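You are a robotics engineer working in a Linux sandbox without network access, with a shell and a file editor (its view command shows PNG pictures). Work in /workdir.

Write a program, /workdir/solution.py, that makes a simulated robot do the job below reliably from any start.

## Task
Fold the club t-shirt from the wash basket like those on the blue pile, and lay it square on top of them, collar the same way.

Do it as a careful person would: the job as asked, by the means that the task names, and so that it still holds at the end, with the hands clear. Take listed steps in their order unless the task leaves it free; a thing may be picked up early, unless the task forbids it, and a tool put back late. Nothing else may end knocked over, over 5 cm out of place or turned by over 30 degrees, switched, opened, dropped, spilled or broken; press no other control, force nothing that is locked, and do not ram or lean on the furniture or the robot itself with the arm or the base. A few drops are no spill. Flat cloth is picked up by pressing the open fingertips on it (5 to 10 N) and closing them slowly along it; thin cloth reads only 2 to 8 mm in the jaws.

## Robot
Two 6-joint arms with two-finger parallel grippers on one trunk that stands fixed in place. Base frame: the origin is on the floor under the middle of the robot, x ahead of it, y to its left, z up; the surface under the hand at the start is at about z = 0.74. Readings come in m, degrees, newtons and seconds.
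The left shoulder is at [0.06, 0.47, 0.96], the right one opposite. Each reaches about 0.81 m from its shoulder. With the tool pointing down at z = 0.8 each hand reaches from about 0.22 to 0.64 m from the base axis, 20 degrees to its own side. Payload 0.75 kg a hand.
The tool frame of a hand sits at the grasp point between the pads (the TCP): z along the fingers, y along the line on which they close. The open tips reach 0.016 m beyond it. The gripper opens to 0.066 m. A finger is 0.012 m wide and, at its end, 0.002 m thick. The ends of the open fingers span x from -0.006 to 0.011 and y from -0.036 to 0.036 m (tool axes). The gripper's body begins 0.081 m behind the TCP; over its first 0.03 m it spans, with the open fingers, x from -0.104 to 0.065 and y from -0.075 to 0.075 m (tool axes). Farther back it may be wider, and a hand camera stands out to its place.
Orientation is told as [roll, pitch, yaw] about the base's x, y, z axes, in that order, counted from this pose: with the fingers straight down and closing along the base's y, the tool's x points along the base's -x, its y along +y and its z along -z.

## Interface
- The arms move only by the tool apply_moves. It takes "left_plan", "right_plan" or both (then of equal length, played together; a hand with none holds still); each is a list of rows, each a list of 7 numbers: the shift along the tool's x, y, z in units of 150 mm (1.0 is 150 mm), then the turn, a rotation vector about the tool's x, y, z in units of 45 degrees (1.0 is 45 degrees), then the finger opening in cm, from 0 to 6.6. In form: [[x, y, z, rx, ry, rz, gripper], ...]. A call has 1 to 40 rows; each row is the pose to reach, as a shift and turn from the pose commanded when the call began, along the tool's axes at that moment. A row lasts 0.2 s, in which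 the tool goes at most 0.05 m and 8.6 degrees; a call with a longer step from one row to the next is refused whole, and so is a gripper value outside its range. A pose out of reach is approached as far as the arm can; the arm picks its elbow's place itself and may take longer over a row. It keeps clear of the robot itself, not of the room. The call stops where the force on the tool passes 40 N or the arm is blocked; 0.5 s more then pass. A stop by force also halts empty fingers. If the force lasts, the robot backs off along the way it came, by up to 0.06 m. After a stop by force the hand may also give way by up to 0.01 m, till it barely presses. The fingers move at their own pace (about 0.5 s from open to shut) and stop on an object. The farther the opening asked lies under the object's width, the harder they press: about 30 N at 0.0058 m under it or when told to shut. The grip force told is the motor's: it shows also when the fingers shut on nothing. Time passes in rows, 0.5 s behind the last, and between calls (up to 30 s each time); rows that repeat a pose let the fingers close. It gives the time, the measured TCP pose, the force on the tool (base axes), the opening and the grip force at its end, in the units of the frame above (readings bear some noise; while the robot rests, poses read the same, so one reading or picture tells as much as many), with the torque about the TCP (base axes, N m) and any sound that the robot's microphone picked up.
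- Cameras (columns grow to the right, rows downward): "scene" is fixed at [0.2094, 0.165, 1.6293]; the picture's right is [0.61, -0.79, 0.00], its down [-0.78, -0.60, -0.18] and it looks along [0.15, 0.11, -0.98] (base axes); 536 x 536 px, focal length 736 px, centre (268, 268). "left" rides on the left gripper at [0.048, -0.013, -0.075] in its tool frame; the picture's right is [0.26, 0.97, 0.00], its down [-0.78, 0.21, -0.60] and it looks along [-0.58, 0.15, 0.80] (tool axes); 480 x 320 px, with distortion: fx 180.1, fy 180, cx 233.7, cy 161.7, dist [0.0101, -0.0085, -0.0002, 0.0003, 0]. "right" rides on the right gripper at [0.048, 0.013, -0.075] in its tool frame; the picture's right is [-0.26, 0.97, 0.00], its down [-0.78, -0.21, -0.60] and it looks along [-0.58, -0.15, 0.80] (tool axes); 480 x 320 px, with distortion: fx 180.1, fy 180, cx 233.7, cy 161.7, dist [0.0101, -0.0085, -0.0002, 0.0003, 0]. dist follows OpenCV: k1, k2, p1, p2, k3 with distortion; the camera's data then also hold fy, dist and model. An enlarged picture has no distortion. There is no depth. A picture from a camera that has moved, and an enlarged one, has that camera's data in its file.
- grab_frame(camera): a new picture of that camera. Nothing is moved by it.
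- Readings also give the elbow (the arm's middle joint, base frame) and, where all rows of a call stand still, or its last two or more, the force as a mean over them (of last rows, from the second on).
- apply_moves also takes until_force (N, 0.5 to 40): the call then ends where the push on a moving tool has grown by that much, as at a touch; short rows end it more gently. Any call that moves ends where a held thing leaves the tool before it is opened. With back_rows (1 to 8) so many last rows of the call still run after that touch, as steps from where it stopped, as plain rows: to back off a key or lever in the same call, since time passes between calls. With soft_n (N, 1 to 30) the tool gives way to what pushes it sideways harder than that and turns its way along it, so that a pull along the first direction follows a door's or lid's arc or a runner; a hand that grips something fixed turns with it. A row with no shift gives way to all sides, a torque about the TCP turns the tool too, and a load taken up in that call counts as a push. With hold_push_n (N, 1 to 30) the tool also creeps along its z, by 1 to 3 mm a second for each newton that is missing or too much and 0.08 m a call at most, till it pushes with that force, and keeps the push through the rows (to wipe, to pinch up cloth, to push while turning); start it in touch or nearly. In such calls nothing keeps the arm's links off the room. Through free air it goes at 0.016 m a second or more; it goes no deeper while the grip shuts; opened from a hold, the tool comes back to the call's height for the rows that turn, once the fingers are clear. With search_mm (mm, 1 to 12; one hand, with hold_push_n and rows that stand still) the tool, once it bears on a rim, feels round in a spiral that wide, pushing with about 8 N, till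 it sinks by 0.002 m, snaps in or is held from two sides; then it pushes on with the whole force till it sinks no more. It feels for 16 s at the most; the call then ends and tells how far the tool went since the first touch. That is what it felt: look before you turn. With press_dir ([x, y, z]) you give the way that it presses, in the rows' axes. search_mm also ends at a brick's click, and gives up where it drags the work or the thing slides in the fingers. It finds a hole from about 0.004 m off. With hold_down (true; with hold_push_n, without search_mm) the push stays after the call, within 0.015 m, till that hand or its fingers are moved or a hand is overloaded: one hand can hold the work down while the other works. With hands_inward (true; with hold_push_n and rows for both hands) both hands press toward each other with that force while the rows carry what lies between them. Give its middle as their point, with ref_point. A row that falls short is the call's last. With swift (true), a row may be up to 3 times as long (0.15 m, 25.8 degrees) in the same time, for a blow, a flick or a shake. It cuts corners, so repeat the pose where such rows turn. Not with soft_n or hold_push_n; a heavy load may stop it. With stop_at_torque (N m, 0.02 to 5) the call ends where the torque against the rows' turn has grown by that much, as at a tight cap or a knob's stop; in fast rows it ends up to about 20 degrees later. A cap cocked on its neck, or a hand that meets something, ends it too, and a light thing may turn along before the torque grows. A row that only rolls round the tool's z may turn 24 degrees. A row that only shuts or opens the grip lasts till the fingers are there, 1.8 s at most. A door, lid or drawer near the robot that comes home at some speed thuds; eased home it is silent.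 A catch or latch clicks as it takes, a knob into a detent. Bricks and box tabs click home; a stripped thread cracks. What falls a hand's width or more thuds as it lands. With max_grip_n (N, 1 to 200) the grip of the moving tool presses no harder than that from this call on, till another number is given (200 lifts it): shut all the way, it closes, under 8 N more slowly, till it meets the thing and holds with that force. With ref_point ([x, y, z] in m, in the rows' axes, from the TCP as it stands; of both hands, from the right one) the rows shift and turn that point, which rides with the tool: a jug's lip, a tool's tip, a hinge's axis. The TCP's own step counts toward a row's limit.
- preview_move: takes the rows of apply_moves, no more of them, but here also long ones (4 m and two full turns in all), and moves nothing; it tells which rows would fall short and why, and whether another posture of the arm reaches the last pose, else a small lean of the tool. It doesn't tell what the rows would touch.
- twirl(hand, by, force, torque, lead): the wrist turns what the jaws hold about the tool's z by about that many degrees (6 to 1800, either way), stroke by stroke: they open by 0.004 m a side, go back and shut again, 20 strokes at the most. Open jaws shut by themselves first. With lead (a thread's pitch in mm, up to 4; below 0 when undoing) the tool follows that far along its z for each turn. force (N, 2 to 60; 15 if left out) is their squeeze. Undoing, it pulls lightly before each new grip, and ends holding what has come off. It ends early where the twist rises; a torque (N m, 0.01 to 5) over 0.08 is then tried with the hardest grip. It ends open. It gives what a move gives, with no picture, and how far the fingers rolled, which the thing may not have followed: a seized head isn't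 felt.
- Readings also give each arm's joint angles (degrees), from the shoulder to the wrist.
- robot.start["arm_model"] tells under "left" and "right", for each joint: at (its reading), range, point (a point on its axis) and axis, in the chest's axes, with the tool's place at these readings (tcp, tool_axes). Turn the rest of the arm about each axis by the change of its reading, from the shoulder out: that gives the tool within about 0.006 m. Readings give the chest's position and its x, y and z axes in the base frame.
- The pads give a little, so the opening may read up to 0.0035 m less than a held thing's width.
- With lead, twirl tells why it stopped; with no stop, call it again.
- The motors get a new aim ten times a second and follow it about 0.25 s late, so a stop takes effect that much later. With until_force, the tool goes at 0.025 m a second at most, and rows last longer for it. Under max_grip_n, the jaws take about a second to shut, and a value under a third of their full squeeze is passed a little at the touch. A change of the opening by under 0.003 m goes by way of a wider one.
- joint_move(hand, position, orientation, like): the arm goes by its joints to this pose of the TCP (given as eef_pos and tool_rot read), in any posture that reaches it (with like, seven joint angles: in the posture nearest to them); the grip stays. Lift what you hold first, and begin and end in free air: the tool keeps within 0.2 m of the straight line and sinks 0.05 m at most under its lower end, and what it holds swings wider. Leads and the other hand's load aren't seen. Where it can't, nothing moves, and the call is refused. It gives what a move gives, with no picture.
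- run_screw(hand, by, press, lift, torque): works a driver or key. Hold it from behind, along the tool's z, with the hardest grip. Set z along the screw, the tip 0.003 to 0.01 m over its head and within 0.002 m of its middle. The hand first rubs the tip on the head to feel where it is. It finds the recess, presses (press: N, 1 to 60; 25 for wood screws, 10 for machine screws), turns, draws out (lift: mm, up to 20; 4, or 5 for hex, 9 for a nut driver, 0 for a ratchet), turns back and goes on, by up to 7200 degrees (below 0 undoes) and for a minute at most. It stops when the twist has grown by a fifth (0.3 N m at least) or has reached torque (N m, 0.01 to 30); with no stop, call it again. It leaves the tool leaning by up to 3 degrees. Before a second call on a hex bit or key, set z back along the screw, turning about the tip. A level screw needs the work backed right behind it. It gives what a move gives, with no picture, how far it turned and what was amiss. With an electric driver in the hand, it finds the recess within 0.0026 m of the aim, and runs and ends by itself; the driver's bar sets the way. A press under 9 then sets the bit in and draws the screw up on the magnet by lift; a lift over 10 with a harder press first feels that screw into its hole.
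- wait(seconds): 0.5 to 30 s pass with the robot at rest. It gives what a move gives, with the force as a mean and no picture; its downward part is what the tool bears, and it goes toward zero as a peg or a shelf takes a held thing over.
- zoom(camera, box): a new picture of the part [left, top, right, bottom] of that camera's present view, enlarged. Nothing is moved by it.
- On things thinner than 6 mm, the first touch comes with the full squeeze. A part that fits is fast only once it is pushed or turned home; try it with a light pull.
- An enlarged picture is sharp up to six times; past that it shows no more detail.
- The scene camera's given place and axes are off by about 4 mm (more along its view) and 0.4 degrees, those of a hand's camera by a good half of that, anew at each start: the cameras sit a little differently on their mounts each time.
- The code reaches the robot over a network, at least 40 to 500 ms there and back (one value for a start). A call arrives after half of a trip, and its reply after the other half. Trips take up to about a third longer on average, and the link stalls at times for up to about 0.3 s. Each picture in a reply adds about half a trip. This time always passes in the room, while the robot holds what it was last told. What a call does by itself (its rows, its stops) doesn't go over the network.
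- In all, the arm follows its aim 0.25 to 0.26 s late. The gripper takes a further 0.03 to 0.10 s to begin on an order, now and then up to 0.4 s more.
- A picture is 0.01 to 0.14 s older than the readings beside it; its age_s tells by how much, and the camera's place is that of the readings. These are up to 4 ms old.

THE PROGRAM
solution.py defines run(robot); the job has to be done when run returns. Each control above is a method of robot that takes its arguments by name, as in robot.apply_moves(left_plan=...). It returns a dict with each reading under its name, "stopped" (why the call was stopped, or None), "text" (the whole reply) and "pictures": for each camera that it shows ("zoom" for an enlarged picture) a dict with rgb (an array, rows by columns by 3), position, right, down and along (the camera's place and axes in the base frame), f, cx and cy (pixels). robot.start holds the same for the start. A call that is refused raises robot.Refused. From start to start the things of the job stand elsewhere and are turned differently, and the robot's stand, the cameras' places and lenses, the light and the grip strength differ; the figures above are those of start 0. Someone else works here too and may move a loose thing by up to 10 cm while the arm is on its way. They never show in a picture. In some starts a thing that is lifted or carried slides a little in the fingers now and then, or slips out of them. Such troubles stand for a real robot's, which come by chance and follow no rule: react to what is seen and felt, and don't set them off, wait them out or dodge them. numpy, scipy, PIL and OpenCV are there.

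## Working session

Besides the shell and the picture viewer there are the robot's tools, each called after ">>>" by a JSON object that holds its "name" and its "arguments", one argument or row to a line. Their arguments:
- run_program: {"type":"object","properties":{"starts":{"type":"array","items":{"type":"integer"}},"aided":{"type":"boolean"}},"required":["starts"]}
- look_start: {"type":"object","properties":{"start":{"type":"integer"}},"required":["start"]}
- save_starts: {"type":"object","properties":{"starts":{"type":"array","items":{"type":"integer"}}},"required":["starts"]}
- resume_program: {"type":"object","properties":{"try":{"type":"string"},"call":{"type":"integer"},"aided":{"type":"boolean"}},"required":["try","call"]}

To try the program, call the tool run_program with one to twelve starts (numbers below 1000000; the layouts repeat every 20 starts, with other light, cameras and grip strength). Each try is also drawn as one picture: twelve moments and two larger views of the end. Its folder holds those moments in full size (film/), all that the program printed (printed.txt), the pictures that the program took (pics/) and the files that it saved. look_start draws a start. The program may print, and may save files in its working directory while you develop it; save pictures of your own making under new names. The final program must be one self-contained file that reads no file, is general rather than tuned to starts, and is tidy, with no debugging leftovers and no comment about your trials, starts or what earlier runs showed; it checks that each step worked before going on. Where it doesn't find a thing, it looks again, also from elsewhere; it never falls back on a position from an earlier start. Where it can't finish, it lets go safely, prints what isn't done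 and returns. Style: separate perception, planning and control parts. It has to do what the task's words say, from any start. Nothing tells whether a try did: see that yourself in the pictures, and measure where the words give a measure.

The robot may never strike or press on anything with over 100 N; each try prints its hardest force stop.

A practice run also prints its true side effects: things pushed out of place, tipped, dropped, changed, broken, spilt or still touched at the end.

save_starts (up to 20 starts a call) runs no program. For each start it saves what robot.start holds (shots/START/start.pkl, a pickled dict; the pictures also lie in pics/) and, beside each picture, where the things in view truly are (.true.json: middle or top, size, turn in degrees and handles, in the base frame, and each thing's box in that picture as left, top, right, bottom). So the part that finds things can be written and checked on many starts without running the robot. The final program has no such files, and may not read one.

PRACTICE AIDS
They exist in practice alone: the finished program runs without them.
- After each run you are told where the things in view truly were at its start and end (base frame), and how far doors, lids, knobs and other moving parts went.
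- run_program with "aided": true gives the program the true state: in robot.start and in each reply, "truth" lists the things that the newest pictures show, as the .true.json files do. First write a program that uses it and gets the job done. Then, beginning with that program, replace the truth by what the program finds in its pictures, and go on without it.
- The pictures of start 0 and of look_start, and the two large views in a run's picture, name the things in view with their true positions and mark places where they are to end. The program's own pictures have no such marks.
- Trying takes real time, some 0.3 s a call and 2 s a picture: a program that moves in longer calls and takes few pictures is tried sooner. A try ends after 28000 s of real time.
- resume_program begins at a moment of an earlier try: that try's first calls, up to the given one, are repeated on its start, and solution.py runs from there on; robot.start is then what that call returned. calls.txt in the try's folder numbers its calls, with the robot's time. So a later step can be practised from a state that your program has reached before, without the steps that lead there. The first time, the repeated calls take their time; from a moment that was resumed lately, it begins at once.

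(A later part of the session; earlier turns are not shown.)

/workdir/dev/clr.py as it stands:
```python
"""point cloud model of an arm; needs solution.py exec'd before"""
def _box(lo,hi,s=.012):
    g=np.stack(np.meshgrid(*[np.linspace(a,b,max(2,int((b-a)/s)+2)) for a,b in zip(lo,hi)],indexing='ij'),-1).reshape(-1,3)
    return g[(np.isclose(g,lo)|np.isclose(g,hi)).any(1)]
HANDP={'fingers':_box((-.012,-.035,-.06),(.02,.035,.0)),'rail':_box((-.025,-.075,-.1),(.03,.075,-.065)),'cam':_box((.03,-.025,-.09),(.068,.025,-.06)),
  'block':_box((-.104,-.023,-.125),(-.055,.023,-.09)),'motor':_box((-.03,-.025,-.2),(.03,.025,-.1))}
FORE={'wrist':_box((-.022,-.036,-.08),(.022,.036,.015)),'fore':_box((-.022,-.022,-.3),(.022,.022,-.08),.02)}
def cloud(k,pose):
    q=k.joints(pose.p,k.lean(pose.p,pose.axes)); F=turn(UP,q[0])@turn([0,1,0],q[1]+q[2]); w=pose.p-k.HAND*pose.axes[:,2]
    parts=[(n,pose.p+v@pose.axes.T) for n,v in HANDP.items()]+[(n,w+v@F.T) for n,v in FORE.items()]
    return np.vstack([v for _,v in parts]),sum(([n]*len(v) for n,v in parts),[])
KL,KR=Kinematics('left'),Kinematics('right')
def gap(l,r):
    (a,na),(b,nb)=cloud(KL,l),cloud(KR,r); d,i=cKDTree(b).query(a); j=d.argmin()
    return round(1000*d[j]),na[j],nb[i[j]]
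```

```bash
cd /workdir; ls; wc -l src/*.py; cat dev/mock2.py
```

```text
data
dev
pics
runs
shots
solution.py
src
start0
    94 src/a_geometry.py
   667 src/b_perception.py
   488 src/c_planning.py
   292 src/d_control.py
   396 src/e_job.py
   127 src/z_debug.py
  2064 total
"""Offline dry run of solution.py with a scripted cloth and a flat renderer: mock2.py layout..."""
import sys, os, pickle, json, runpy, glob, traceback
sys.path.insert(0, '/workdir/dev')
from kin import *
S = runpy.run_path('/workdir/solution.py'); Place = S['Place']; A = np.array
exec(open('/workdir/dev/clr.py').read(), S)
TABS={0:(.23,.39),1:(.18,.34),2:(.23,.09),3:(.18,.14),4:(.18,.19),5:(.18,.24),6:(.23,.14),7:(.23,.09),8:(.18,.34),9:(.18,.24),10:(.23,.29),11:(.18,.14),12:(.23,.09),13:(.23,.14),14:(.18,.19),15:(.23,.09),16:(.18,.34),17:(.18,.34),18:(.23,.09),19:(.23,.29)}
class Mock:
    class Refused(Exception): pass
    def __init__(s, n):
        s.start = pickle.load(open(f'/workdir/shots/{n}/start.pkl', 'rb')); s.near, s.end = TABS[n]
        b = [t for t in json.load(open(f'/workdir/shots/{n}/pics/000_scene.true.json'))['things'] if 'wash' in t['name']][0]
        s.basket = Place(A(b['centre'][:2]), b['yaw'] + 90); s.home = s.basket
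        s.c = {h: [A(s.start[h + '_eef_pos']) + [0, 0, .006], TOOL_DOWN.copy(), 6.6] for h in ('left', 'right')}; s.t = 0; s.k = 0; s.onb = {}
        dy = min(s.end - .03, .12) - .06; sh = S['SHIRT_CORNERS']; fo = S['folded_outline']
        s.pile = Place(A([s.near + .203 + .1, s.end - .98]), 1); s.veer = float(os.environ.get('VEER', -5)); s.slip = 0; s.pile0 = s.pile; s.bad = int(os.environ.get('BAD', 0))
        s.states = [None, (A([(0.4,-.05),(.28,-.1),(.33,-.25),(.39,-.33),(.55,-.27)]), Place(A([0,dy]),0), 0), (A([(.35,.02),(.33,-.2),(.4,-.46),(.52,-.43),(.46,-.2)]), Place(A([0,dy]),0), 0),
            (A([p for p in sh if p[0] > -.2 or p[1] > 0]), Place(A([.583, -.307+dy]), -21), 1), (sh, Place(A([.56, -.396+dy]), -69), 1),
            (fo(.435, .18).points, Place(A([.335, -.375]), -102), 1), None, (fo(.253, .185).points, Place(A([.37, -.2]), -100), 1), (fo(.232, .185).points, s.pile.shifted(0, .04 * s.bad), 1)]
    def reply(s):
        r = dict(s.start); r['clock'] = s.t; r['text'] = ''
        for h, (p, R, g) in s.c.items():
            r[h + '_eef_pos'] = p; r[h + '_tool_rot'] = to_rpy(R); r[h + '_finger_gap'] = max(g / 100, 0.007); r[h + '_ft_force'] = [0, 0, max(0, 2200 * (.759 + .012 * (s.k == 7 and abs(s.states[7][1].to_own(p[:2]) + [.11, 0]).max() < .12) + .054 * (s.k == 8 and abs(s.pile.to_own(p[:2])[1]) < .09) - p[2]))]
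        return r
    def apply_moves(s, left_plan=None, right_plan=None, swift=False, **kw):
        adv = False; trk = {h: [s.c[h][:2]] for h in s.c}
        for h, pl in (('left', left_plan), ('right', right_plan)):
            if pl is None: continue
            assert len(pl) <= 40
            p0, R0, g = s.c[h]; a = A([[0] * 7] + pl); k = 3 if swift else 1
            assert np.linalg.norm(np.diff(a[:, :3], axis=0), axis=1).max() * .15 <= .05 * k, 'step'
            rs = Rot.from_rotvec(a[:, 3:6] * 45, degrees=True)
            assert np.degrees((rs[:-1].inv() * rs[1:]).magnitude()).max() <= 8.6 * k, 'turn'
            for i in range(1, len(a)):
                p, R, g = s.c[h]; q, Q, o = p0 + R0 @ a[i, :3] * .15, R0 @ rs[i].as_matrix(), a[i, 6]; assert 0 <= o <= 6.6
                assert margin(ik(h, q, Q)) > 0, ('reach', h, q)
                d = np.degrees(np.arctan2(Q[1, 1], Q[0, 1]) - np.arctan2(R[1, 1], R[0, 1]))
                carry = lambda P: Place(Place(q[:2], d).to_table(P.xy - p[:2]), S['wrap'](P.yaw + d))
                if g > 0 and o == 0: s.onb[h] = p[2] > .77 and np.linalg.norm(s.basket.to_table([-.115, 0]) - q[:2]) < .03
                if g == 0 and s.onb.get(h): s.basket = carry(s.basket)
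                if g == 0 and o > 0 and not s.onb.get(h): adv = True
                if g == o == 6.6 and p[2] < .78:
                    own = s.states[7][1].to_own(p[:2])
                    if s.k == 7 and -.23 < own[0] < 0 and abs(own[1]) < .09: s.states[7] = (s.states[7][0], carry(s.states[7][1]), 1)
                    own = s.pile.shifted(-.1015).to_own(q[:2]); yaw = S['wrap'](np.degrees(np.arctan2(Q[1, 1], Q[0, 1])) + s.veer, 180)
                    if abs(own[0]) < .06 and .04 < abs(own[1]) < .091:
                        c = s.pile.shifted(-.1015); c = Place(c.xy, yaw); own = c.to_own(q[:2]); s.pile = c.shifted(.1015, own[1] - .091 * np.sign(own[1])); s.slip = max(s.slip, abs(own[0]))
                        s.states[8] = (s.states[8][0], s.pile.shifted(0, .04 * s.bad), 1)
                s.c[h] = [q, Q, o]; trk[h].append((q, Q))
            n = len(pl)
        best = (999,)
        for i in range(n + 1):
            P = [S['Pose'](*t[min(i, len(t) - 1)]) for t in trk.values()]
            if np.linalg.norm(P[0].p - P[1].p) < .4: best = min(best, S['gap'](*P) + (i, n, str(P[0].p.round(2)), str(P[1].p.round(2))))
        if best[0] < (110 if swift else 50): print(f'  close t {s.t:.0f} swift {swift}', best)
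        s.k += adv; s.k += s.k == 6
        if s.k == 9: s.k = 1; s.states[1] = (.1 * A([S['heading'](a) for a in range(0, 360, 60)]), Place(A([.64, -.18]), 0), 0); s.bad = 0; s.states[7] = (s.states[7][0], Place(A([.37, -.2]), -100), 1); s.states[8] = (s.states[8][0], s.pile, 1)
        s.t += .2 * n + .7
        if s.k == 7 and os.environ.get('TURN') and not hasattr(s, 'turned'): s.turned = 1; s.basket = Place(s.basket.xy + [-.02, -.1], float(os.environ['TURN']))
        return s.reply()
    def render(s, c, W, H):
        u, v = np.meshgrid(np.arange(W) + .5, np.arange(H) + .5)
        d = (u - c['cx'])[..., None] / c['f'] * c['right'] + (v - c['cy'])[..., None] / c['f'] * c['down'] + c['along']
        im = np.zeros((H, W, 3), np.uint8); im[:] = 50
        def paint(poly, h, col, w=0):
            xy = c['position'][:2] + d[..., :2] * ((.74 + h - c['position'][2]) / np.minimum(d[..., 2:], -1e-3))
            m = np.zeros((2200, 1200), np.uint8); P = np.int32((A(poly) + [0, 1.4]) * 1000)
            cv2.polylines(m, [P], True, 255, w) if w else cv2.fillPoly(m, [P], 255)
            im[cv2.remap(m, np.float32(((xy + [0, 1.4]) * 1000).clip(-9e3, 9e3)), None, 0) > 0] = col
        paint([(s.near, s.end), (s.near + .604, s.end), (s.near + .604, s.end - 1.2), (s.near, s.end - 1.2)], 0, (205, 195, 165))
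        paint(s.basket.to_table(S['basket_rim']()), .06, (160, 150, 130)); paint(s.basket.to_table(S['basket_rim']()), .06, (235, 225, 200), 9)
        circ = A([S['heading'](a) for a in range(0, 360, 20)])
        def shirt(poly, P, logo, h):
            paint(P.to_table(poly), 0.003, (60, 90, 125)); paint(P.to_table(poly), h, (60, 90, 125))
            if logo: paint(P.to_table(S['EMBLEM'] + .036 * circ), h, (220, 210, 180)); paint(P.to_table(S['EMBLEM'] + [.014, .05] * circ), h, (200, 50, 45))
        shirt(S['folded_outline'](.229, .189).points, s.pile, 1, .04)
        shirt(*(s.states[s.k] or (.08 * circ, s.basket, 0)), (.06, .02, .02, .005, .005, .012, .012, .02, .06)[s.k])
        return dict(c, rgb=cv2.GaussianBlur(im, (0, 0), .8))
    def cam(s, camera):
        if camera == 'scene': return {k: v for k, v in s.start['pictures']['scene'].items()}, 536, 536
        p, R, g = s.c[camera]; y = 1 if camera == 'right' else -1
        return dict(position=p + R @ [.048, .013 * y, -.075], right=R @ [-.256 * y, .967, 0], down=R @ [-.776, -.206 * y, -.596], along=R @ [-.576, -.153 * y, .803], f=180, cx=233.7, cy=161.7), 480, 320
    def grab_frame(s, camera): return dict(s.reply(), pictures={camera: s.render(*s.cam(camera))})
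    def zoom(s, camera, box):
        c, W, H = s.cam(camera); assert 0 <= box[0] < box[2] <= W and 0 <= box[1] < box[3] <= H; k = W / (box[2] - box[0])
        return dict(s.reply(), pictures={'zoom': s.render(dict(c, f=c['f'] * k, cx=(c['cx'] - box[0]) * k, cy=(c['cy'] - box[1]) * k), W, H)})
    def joint_move(s, hand, position, orientation, like):
        s.c[hand][:2] = A(position), Rot.from_euler('xyz', orientation, degrees=True).as_matrix() @ TOOL_DOWN; return s.reply()
    def wait(s, **k): return s.reply()
for n in sys.argv[1:]:
    d = f'/tmp/mock{n}'; os.makedirs(d, exist_ok=True); os.chdir(d); [os.remove(f) for f in glob.glob('*')]
    m = Mock(int(n))
    try: runpy.run_path('/workdir/solution.py')['run'](m); print(n, 'state', m.k, 'time', round(m.t), 'basket', (m.basket.xy - m.home.xy).round(3), 'pile', (m.pile.xy - m.pile0.xy).round(3), round(m.pile.yaw), 'slip', round(m.slip, 3))
    except Exception: print(n, traceback.format_exc()[-900:])
```

```bash
cd /workdir; cat src/a_geometry.py; cat src/d_control.py
```

```text
"""Fold the t-shirt from the wash basket and lay it on the pile.

The basket is slid aside and the shirt is drawn out, spread face up, folded in
thirds and in half with both hands, and dragged onto the pile; the basket goes
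back to its place. The file has five parts: geometry, perception, planning,
control and the job itself.
"""
from copy import copy
from typing import NamedTuple

import cv2
import numpy as np
from scipy import ndimage
from scipy.optimize import least_squares
from scipy.spatial import cKDTree
from scipy.spatial.transform import Rotation

# =============================================================================
# Geometry (metres and degrees; heights count from the table top)
# =============================================================================

TABLE_Z = 0.74
UP = np.array([0.0, 0.0, 1.0])
TOOL_DOWN = np.diag([-1.0, 1.0, -1.0])


class Setback(Exception):
    """A step did not work out; the job looks again and carries on from there."""


def length(v):
    return np.linalg.norm(v, axis=-1)


def unit(v):
    v = np.asarray(v, float)
    return v / np.maximum(length(v), 1e-9)[..., None]


def heading(degrees):
    return np.array([np.cos(np.radians(degrees)), np.sin(np.radians(degrees))])


def bearing(v):
    return float(np.degrees(np.arctan2(v[1], v[0])))


def wrap(degrees, period=360):
    return (degrees + period / 2) % period - period / 2


def at(xy, height):
    return np.array([xy[0], xy[1], TABLE_Z + height])


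def turn(axis, degrees):
    return cv2.Rodrigues(unit(axis) * np.radians(degrees))[0]


def pointing(yaw, tilt=0.0, roll=0.0):
    """Tool axes with the fingers closing square to `yaw`, tilted toward it and rolled to its left."""
    return turn(UP, yaw) @ turn([1, 0, 0], roll) @ turn([0, -1, 0], tilt) @ TOOL_DOWN


def depth_in(corners, points):
    """How far inside the polygon each point lies; negative outside it."""
    ring = np.float32(corners)
    return np.array([cv2.pointPolygonTest(ring, tuple(p), True) for p in np.atleast_2d(points).tolist()])


def angle_between(a, b):
    return np.degrees(np.arccos(np.clip((np.sum(a * b) - 1) / 2, -1, 1)))


class Place(NamedTuple):
    """A point on the table with a direction: own x along it, own y to its left."""
    xy: np.ndarray
    yaw: float

    @property
    def axes(self):
        return np.array([heading(self.yaw), heading(self.yaw + 90)])

    def to_table(self, points):
        return self.xy + np.asarray(points) @ self.axes

    def to_own(self, points):
        return (np.asarray(points) - self.xy) @ self.axes.T

    def mirror(self, points):
        return self.to_table(self.to_own(points) * [1, -1])

    def shifted(self, x, y=0.0):
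        return Place(self.to_table([x, y]), self.yaw)
# =============================================================================
# Control
# =============================================================================


class Arm:
    """One arm's last readings and the pose it was last told."""

    def __init__(self, hand, reply):
        self.hand, self.kinematics = hand, Kinematics(hand)
        self.read(reply)
        self.told = Pose(self.p + 0.006 * UP, TOOL_DOWN, OPEN)
        self.told_is_guess = True
        self.table_offset, self.tare = 0.002, 0.0

    def read(self, reply):
        self.p = np.array(reply[f'{self.hand}_eef_pos'])
        turned = Rotation.from_euler('xyz', reply[f'{self.hand}_tool_rot'], degrees=True)
        self.axes = turned.as_matrix() @ TOOL_DOWN
        self.gap = reply[f'{self.hand}_finger_gap']
        self.force = np.array(reply[f'{self.hand}_ft_force'])
        self.joints = list(reply[f'{self.hand}_joint angles'])

    @property
    def lag(self):
        return self.p - self.told.p

    @property
    def load(self):
        """How much harder the hand bears down than when it last hovered."""
        return self.force[2] - self.tare

    @property
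    def holding(self):
        return self.told.opening == SHUT and self.gap > 0.0007

    def row(self, pose):
        shift = self.told.axes.T @ (pose.p - self.told.p) / 0.15
        swing = Rotation.from_matrix(self.told.axes.T @ pose.axes).as_rotvec(degrees=True) / 45
        return [float(value) for value in (*shift, *swing, pose.opening)]

    def raised(self, height, xy=(0, 0)):
        return Pose(self.told.p + [*xy, height])


class Hands:
    """Moves the arms, takes the pictures, and checks each grip."""

    def __init__(self, robot):
        self.robot = robot
        self.left, self.right = Arm('left', robot.start), Arm('right', robot.start)
        self.arms = self.left, self.right

    @property
    def span(self):
        return length((self.left.p - self.right.p)[:2])

    def other(self, arm):
        return self.left if arm is self.right else self.right

    def play(self, paths, swift=False):
        """Run one pose a row for each arm. A call that ends early is a setback."""
        count = max(len(path) for path in paths.values())
        paths = {arm: path + path[-1:] * (count - len(path)) for arm, path in paths.items()}
        for first in range(0, count, 40):
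            chunks = {arm: path[first:first + 40] for arm, path in paths.items()}
            plans = {f'{arm.hand}_plan': [arm.row(pose) for pose in chunk] for arm, chunk in chunks.items()}
            t0 = _time.time()  #DBG
            try:
                reply = self.robot.apply_moves(swift=swift, **plans)
            except self.robot.Refused as refusal:
                raise Setback(f'a move was refused: {refusal}') from refusal
            trouble = reply['stopped'] or 'out of reach' in reply['text'] and 'a pose was out of reach'
            for arm in self.arms:
                arm.read(reply)
            for arm, chunk in chunks.items():
                opening = SHUT if arm.gap < 0.012 else min(100 * arm.gap, OPEN)
                arm.told = Pose(arm.p, arm.axes, opening) if trouble else chunk[-1]
                arm.told_is_guess |= bool(trouble)
                log(f"  {reply['clock']:.1f} {arm.hand[0]} {chunk[-1].p} e{((arm.p - chunk[-1].p) * 1000).round().astype(int)} F{arm.force.round().astype(int)} tilt {np.degrees(np.arccos(-arm.told.axes[2, 2].clip(-1, 1))):.0f} gap {arm.gap * 1000:.1f} q{np.delete(reply[arm.hand + '_joint angles'], 2).round().astype(int)} t{_time.time() - t0:.0f}")  #DBG
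            _dbg['clock'] = reply['clock']; _dbg['calls'] = _dbg.get('calls', 0) + 1  #DBG
            if trouble: log('TEXT', [l for l in reply['text'].splitlines() if not l.startswith(('left_', 'right_', 'chest', 'clock', 'truth'))])  #DBG
            arrived = all(length(arm.p - path[-1].p) < 0.025 for arm, path in chunks.items())
            if trouble and not (arrived and (swift or not reply['stopped'])):
                raise Setback(trouble)

    def anchor(self, arm):
        """Rows count from the pose last commanded. Where that is not known, command the present one."""
        angles = Rotation.from_matrix(arm.axes @ TOOL_DOWN).as_euler('xyz', degrees=True)
        here = Pose(arm.p + 0.01 * UP, arm.axes, arm.told.opening)
        try:
            reply = self.robot.joint_move(hand=arm.hand, position=here.p.tolist(), orientation=angles.tolist(),
                                          like=arm.joints)
        except self.robot.Refused as refusal:
            log('ANCHOR refused', refusal)  #DBG
            return
        arm.read(reply)
        log('ANCHOR', arm.hand, reply['clock'], reply['stopped'], ((arm.p - here.p) * 1000).round(), angle_between(arm.axes, here.axes))  #DBG
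        arm.told, arm.told_is_guess = here, bool(reply['stopped'])

    def move(self, goals, step=0.04):
        """Go in straight lines through the goals, of which each arm has the same number."""
        paths = {arm: [arm.told] for arm in goals}
        for leg in zip(*goals.values()):
            count = 1
            while True:
                lines = {arm: arm.kinematics.line(paths[arm][-1], goal, count)
                         for arm, goal in zip(goals, leg)}
                excess = max(coarseness(paths[arm][-1:] + lines[arm], step, 8.0) for arm in goals)
                if excess <= 1:
                    break
                if count > 60:
                    raise OutOfReach('no smooth way leads there')
                count = max(count + 1, int(count * excess))
            for arm in goals:
                paths[arm] += lines[arm]
        self.play({arm: path[1:] for arm, path in paths.items()})

    def move_both(self, pairs, step=0.04):
        self.move(dict(zip(self.arms, zip(*pairs))), step)

    def travel(self, goals):
        """Take empty hands quickly through free air. Near each other they only draw in or reach out."""
        ends = [goals.get(arm, arm.told).p for arm in self.arms]
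        crowded = length(self.left.p - self.right.p) < 0.28, length(ends[0] - ends[1]) < 0.32
        paths = {}
        for arm, goal in goals.items():
            if arm.told_is_guess:
                self.anchor(arm)
            if coarseness([arm.told, goal], 0.002, 0.5) > 1 or goal.opening != arm.told.opening:
                paths[arm] = arm.kinematics.flight(arm.told, goal, *crowded)
        if paths:
            self.play(paths, swift=True)

    def pause(self):
        """Let the arms come to rest."""
        self.robot.wait(seconds=0.6)

    def view(self, camera, box=None):
        reply = self.robot.grab_frame(camera=camera) if box is None else self.robot.zoom(camera=camera, box=box)
        picture = reply['pictures'][camera if box is None else 'zoom']
        note_truth(reply)  #DBG
        if camera == 'scene':
            return View(picture)
        return View(picture, camera, getattr(self, camera).told.opening)

    def hover(self, spots, above):
        """Bring each hand to that height over its spot.

        It comes down last so that it lags little, and two hands close in on each other only slowly.
        """
        ends = [spot.p for spot in spots.values()]
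        short = 0.07 if 0 < length(ends[0] - ends[-1]) < 0.32 else 0.0
        self.travel({arm: spot._replace(p=spot.p + [*-short * heading(arm.kinematics.azimuth(spot.p)), above + 0.07])
                     for arm, spot in spots.items()})
        self.move({arm: [spot._replace(p=spot.p + above * UP)] for arm, spot in spots.items()})
        for arm in spots:
            arm.tare = arm.force[2]

    def press(self, points, force=6.0):
        """Lower the hovering hands onto the points until the fingertips bear on what is there."""
        sag = {arm: arm.lag[2] for arm in points}

        def over(arm, height):
            return Pose(points[arm] - [*arm.lag[:2], sag[arm]] + height * UP)

        self.move({arm: [over(arm, arm.p[2] - p[2]), over(arm, 0.016)] for arm, p in points.items()}, 0.03)
        free = {arm: arm.force[2] for arm in points}
        sag = {arm: min(sag[arm], arm.lag[2]) for arm in points}
        self.move({arm: [over(arm, arm.table_offset - 0.002)] for arm in points}, 0.012)
        for _ in range(8):
            light = [arm for arm in points if arm.force[2] - free[arm] < force - 2.5]
            if not light:
                break
            self.move({arm: [arm.raised(-0.0028)] for arm in light})
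        else:
            raise Setback('the fingers met nothing')
        excess = {arm: arm.force[2] - free[arm] - force for arm in points}
        if max(excess.values()) > 3:
            self.move({arm: [arm.raised(excess[arm] / 2500)] for arm in points if excess[arm] > 3})

    def correction(self, arm, cloth, xy):
        """How far from a point of the map the hovering hand's own camera finds the cloth."""
        shift, misfit = shift_seen(self.view(arm.hand), cloth, xy)
        log('shift', arm.hand, shift, round(float(misfit), 3))  #DBG
        if misfit > 0.2:
            raise Setback('the cloth is not where it was seen')
        return np.append(shift, 0)

    def pinch(self, grips, cloth):
        """Pinch up cloth at the grips, each corrected by a close look; gives the corrections."""
        spots = {}
        for arm, grip in grips.items():
            axes = arm.kinematics.grip_axes(grip)
            spots[arm] = Pose(at(grip.xy, grip.height + tip_drop(axes, grip.opening)), axes, grip.opening)
        self.hover(spots, 0.035 + cloth.cover.thickness)
        points = {arm: spots[arm].p + self.correction(arm, cloth, grip.xy) for arm, grip in grips.items()}
        self.press(points, max(grip.force for grip in grips.values()))
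        self.move({arm: [Pose(opening=SHUT)] for arm in grips})
        for arm, grip in grips.items():
            if arm.gap < grip.bulk:
                deeper = arm.raised(-0.0015 if arm.force[2] < grip.force + 2 else 0.0)
                self.move({arm: [deeper._replace(opening=grip.opening + 0.6), Pose(opening=SHUT)]})
            arm.table_offset = np.clip(arm.p[2] - points[arm][2], -0.006, 0.008)
        if not all(arm.holding for arm in grips):
            raise Setback('a pinch came up empty')
        return [points[arm] - spots[arm].p for arm in grips]

    def release(self, arms, opening=5.0, apart=0.0, onward=(0, 0)):
        """Open the hands, brush the pinched cloth over by moving onward, and lift them off, drawing apart."""
        away = apart * unit((self.left.told.p - self.right.told.p)[:2])
        self.move({arm: [Pose(opening=opening), arm.raised(0.004, onward),
                         arm.raised(0.12, onward + (away if arm is self.left else -away))] for arm in arms})

    def put_down(self, arm):
        """Lower what the hand may still hold onto the table, and lift the hand clear."""
        other = self.other(arm)
        if arm.holding and arm.p[2] > TABLE_Z + 0.17:
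            if not other.holding:
                self.travel({other: REST[other.hand]})
            self.move({arm: [Pose(at(arm.p if other.holding else BETWEEN_HANDS, 0.07))]})
        if arm.p[2] < TABLE_Z + 0.27:
            self.move({arm: [arm.raised(0.01)]})
            self.release([arm], max(arm.told.opening, 4.0))

    def strip_off(self, arm, trail, spot):
        """Pull off cloth that clings to a finger: trail it, hold it down with the other hand and draw away."""
        other = self.other(arm)
        self.travel({other: REST[other.hand]})
        self.travel({arm: trail[0]})
        self.move({arm: trail[1:]})
        self.hover({other: spot}, 0.05)
        self.press({other: spot.p + 0.006 * UP})
        self.move({other: [Pose(opening=SHUT)]})
        self.move({arm: [Pose(arm.told.p - 0.2 * arm.told.axes[:, 2])]}, 0.015)
        self.release([other])

    def drag(self, arm, path):
        """Hang what the hand holds at the head of the path and draw it out along the rest."""
        if arm.told.p[2] < TABLE_Z + 0.25:
            self.move({arm: [Pose(at(arm.told.p, 0.25))]}, 0.048)
        self.play({arm: arm.kinematics.sweep(arm.told, path[0], 0.048, 8.3)})
        self.move({arm: path[1:]}, 0.045)
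        self.release([arm], 6.0)

    def lay(self, path, step=0.04, opening=5.0, apart=0.03, onward=(0, 0)):
        """Hang what both hands hold at the head of the path and lay it down along the rest."""
        self.move_both(path[:2])
        self.move_both(path[2:], step)
        self.release(self.arms, opening, apart, onward)

    def bear_on(self, spot):
        """Press the open right hand on the folded shirt."""
        self.hover({self.right: spot}, 0.05)
        self.press({self.right: spot.p + 0.013 * UP})

    def shove(self, path):
        """Slide what the right hand bears on, at the head of the path, along the rest."""
        arm = self.right
        offset, lag = arm.told.p - path[0].p, arm.lag
        for pose in path[1:]:
            offset += np.clip((arm.load - 6) / 1500, -0.004, 0.004) * UP
            self.move({arm: [pose._replace(p=pose.p + offset)]}, 0.03)
        short = (lag - arm.lag)[:2]
        self.move({arm: [arm.raised(0.0, short), arm.raised(0.11, short)]})

    def set_down(self, arm, pose, obstacle):
        """Lower the open hand beside a thing of that height; gives how far over the pose it felt the table."""
        self.hover({arm: pose}, 0.035 + obstacle)
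        sag = -arm.lag[2]
        for height in (0.045, 0.028, 0.012, 0.005, 0.0, -0.003, -0.006):
            self.move({arm: [Pose(pose.p + (height + sag) * UP)]}, 0.02)
            above = arm.p[2] - pose.p[2]
            sag = -arm.lag[2] if height > 0.04 else sag
            if arm.load > 6 and above > 0.014:
                raise Setback('the fingers came down on something')
            if arm.load > 3 and above <= 0.014:
                break
        return max(above, -0.004)

    def push(self, arm, path, floor):
        """Run the open hand along the path a little over the felt table, easing it where its tips drag."""
        relief, sag = floor + 0.0045, 0.02 * arm.kinematics.radius(arm.p)
        self.move({arm: [Pose(np.append(arm.told.p[:2], path[0].p[2] + relief + sag))]})
        for pose in path:
            self.move({arm: [pose._replace(p=pose.p + (relief + sag) * UP)]}, 0.025)
            above, sag = arm.p[2] - pose.p[2], -arm.lag[2]
            if arm.load > 3.5 and above < relief + 0.002:
                sag += arm.load / 1500
            elif arm.load > 4.5 and above > relief + 0.007 and pose is not path[-1]:
                raise Setback('the fingers rode up on the pile')
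        self.move({arm: [arm.raised(0.14)]})
```

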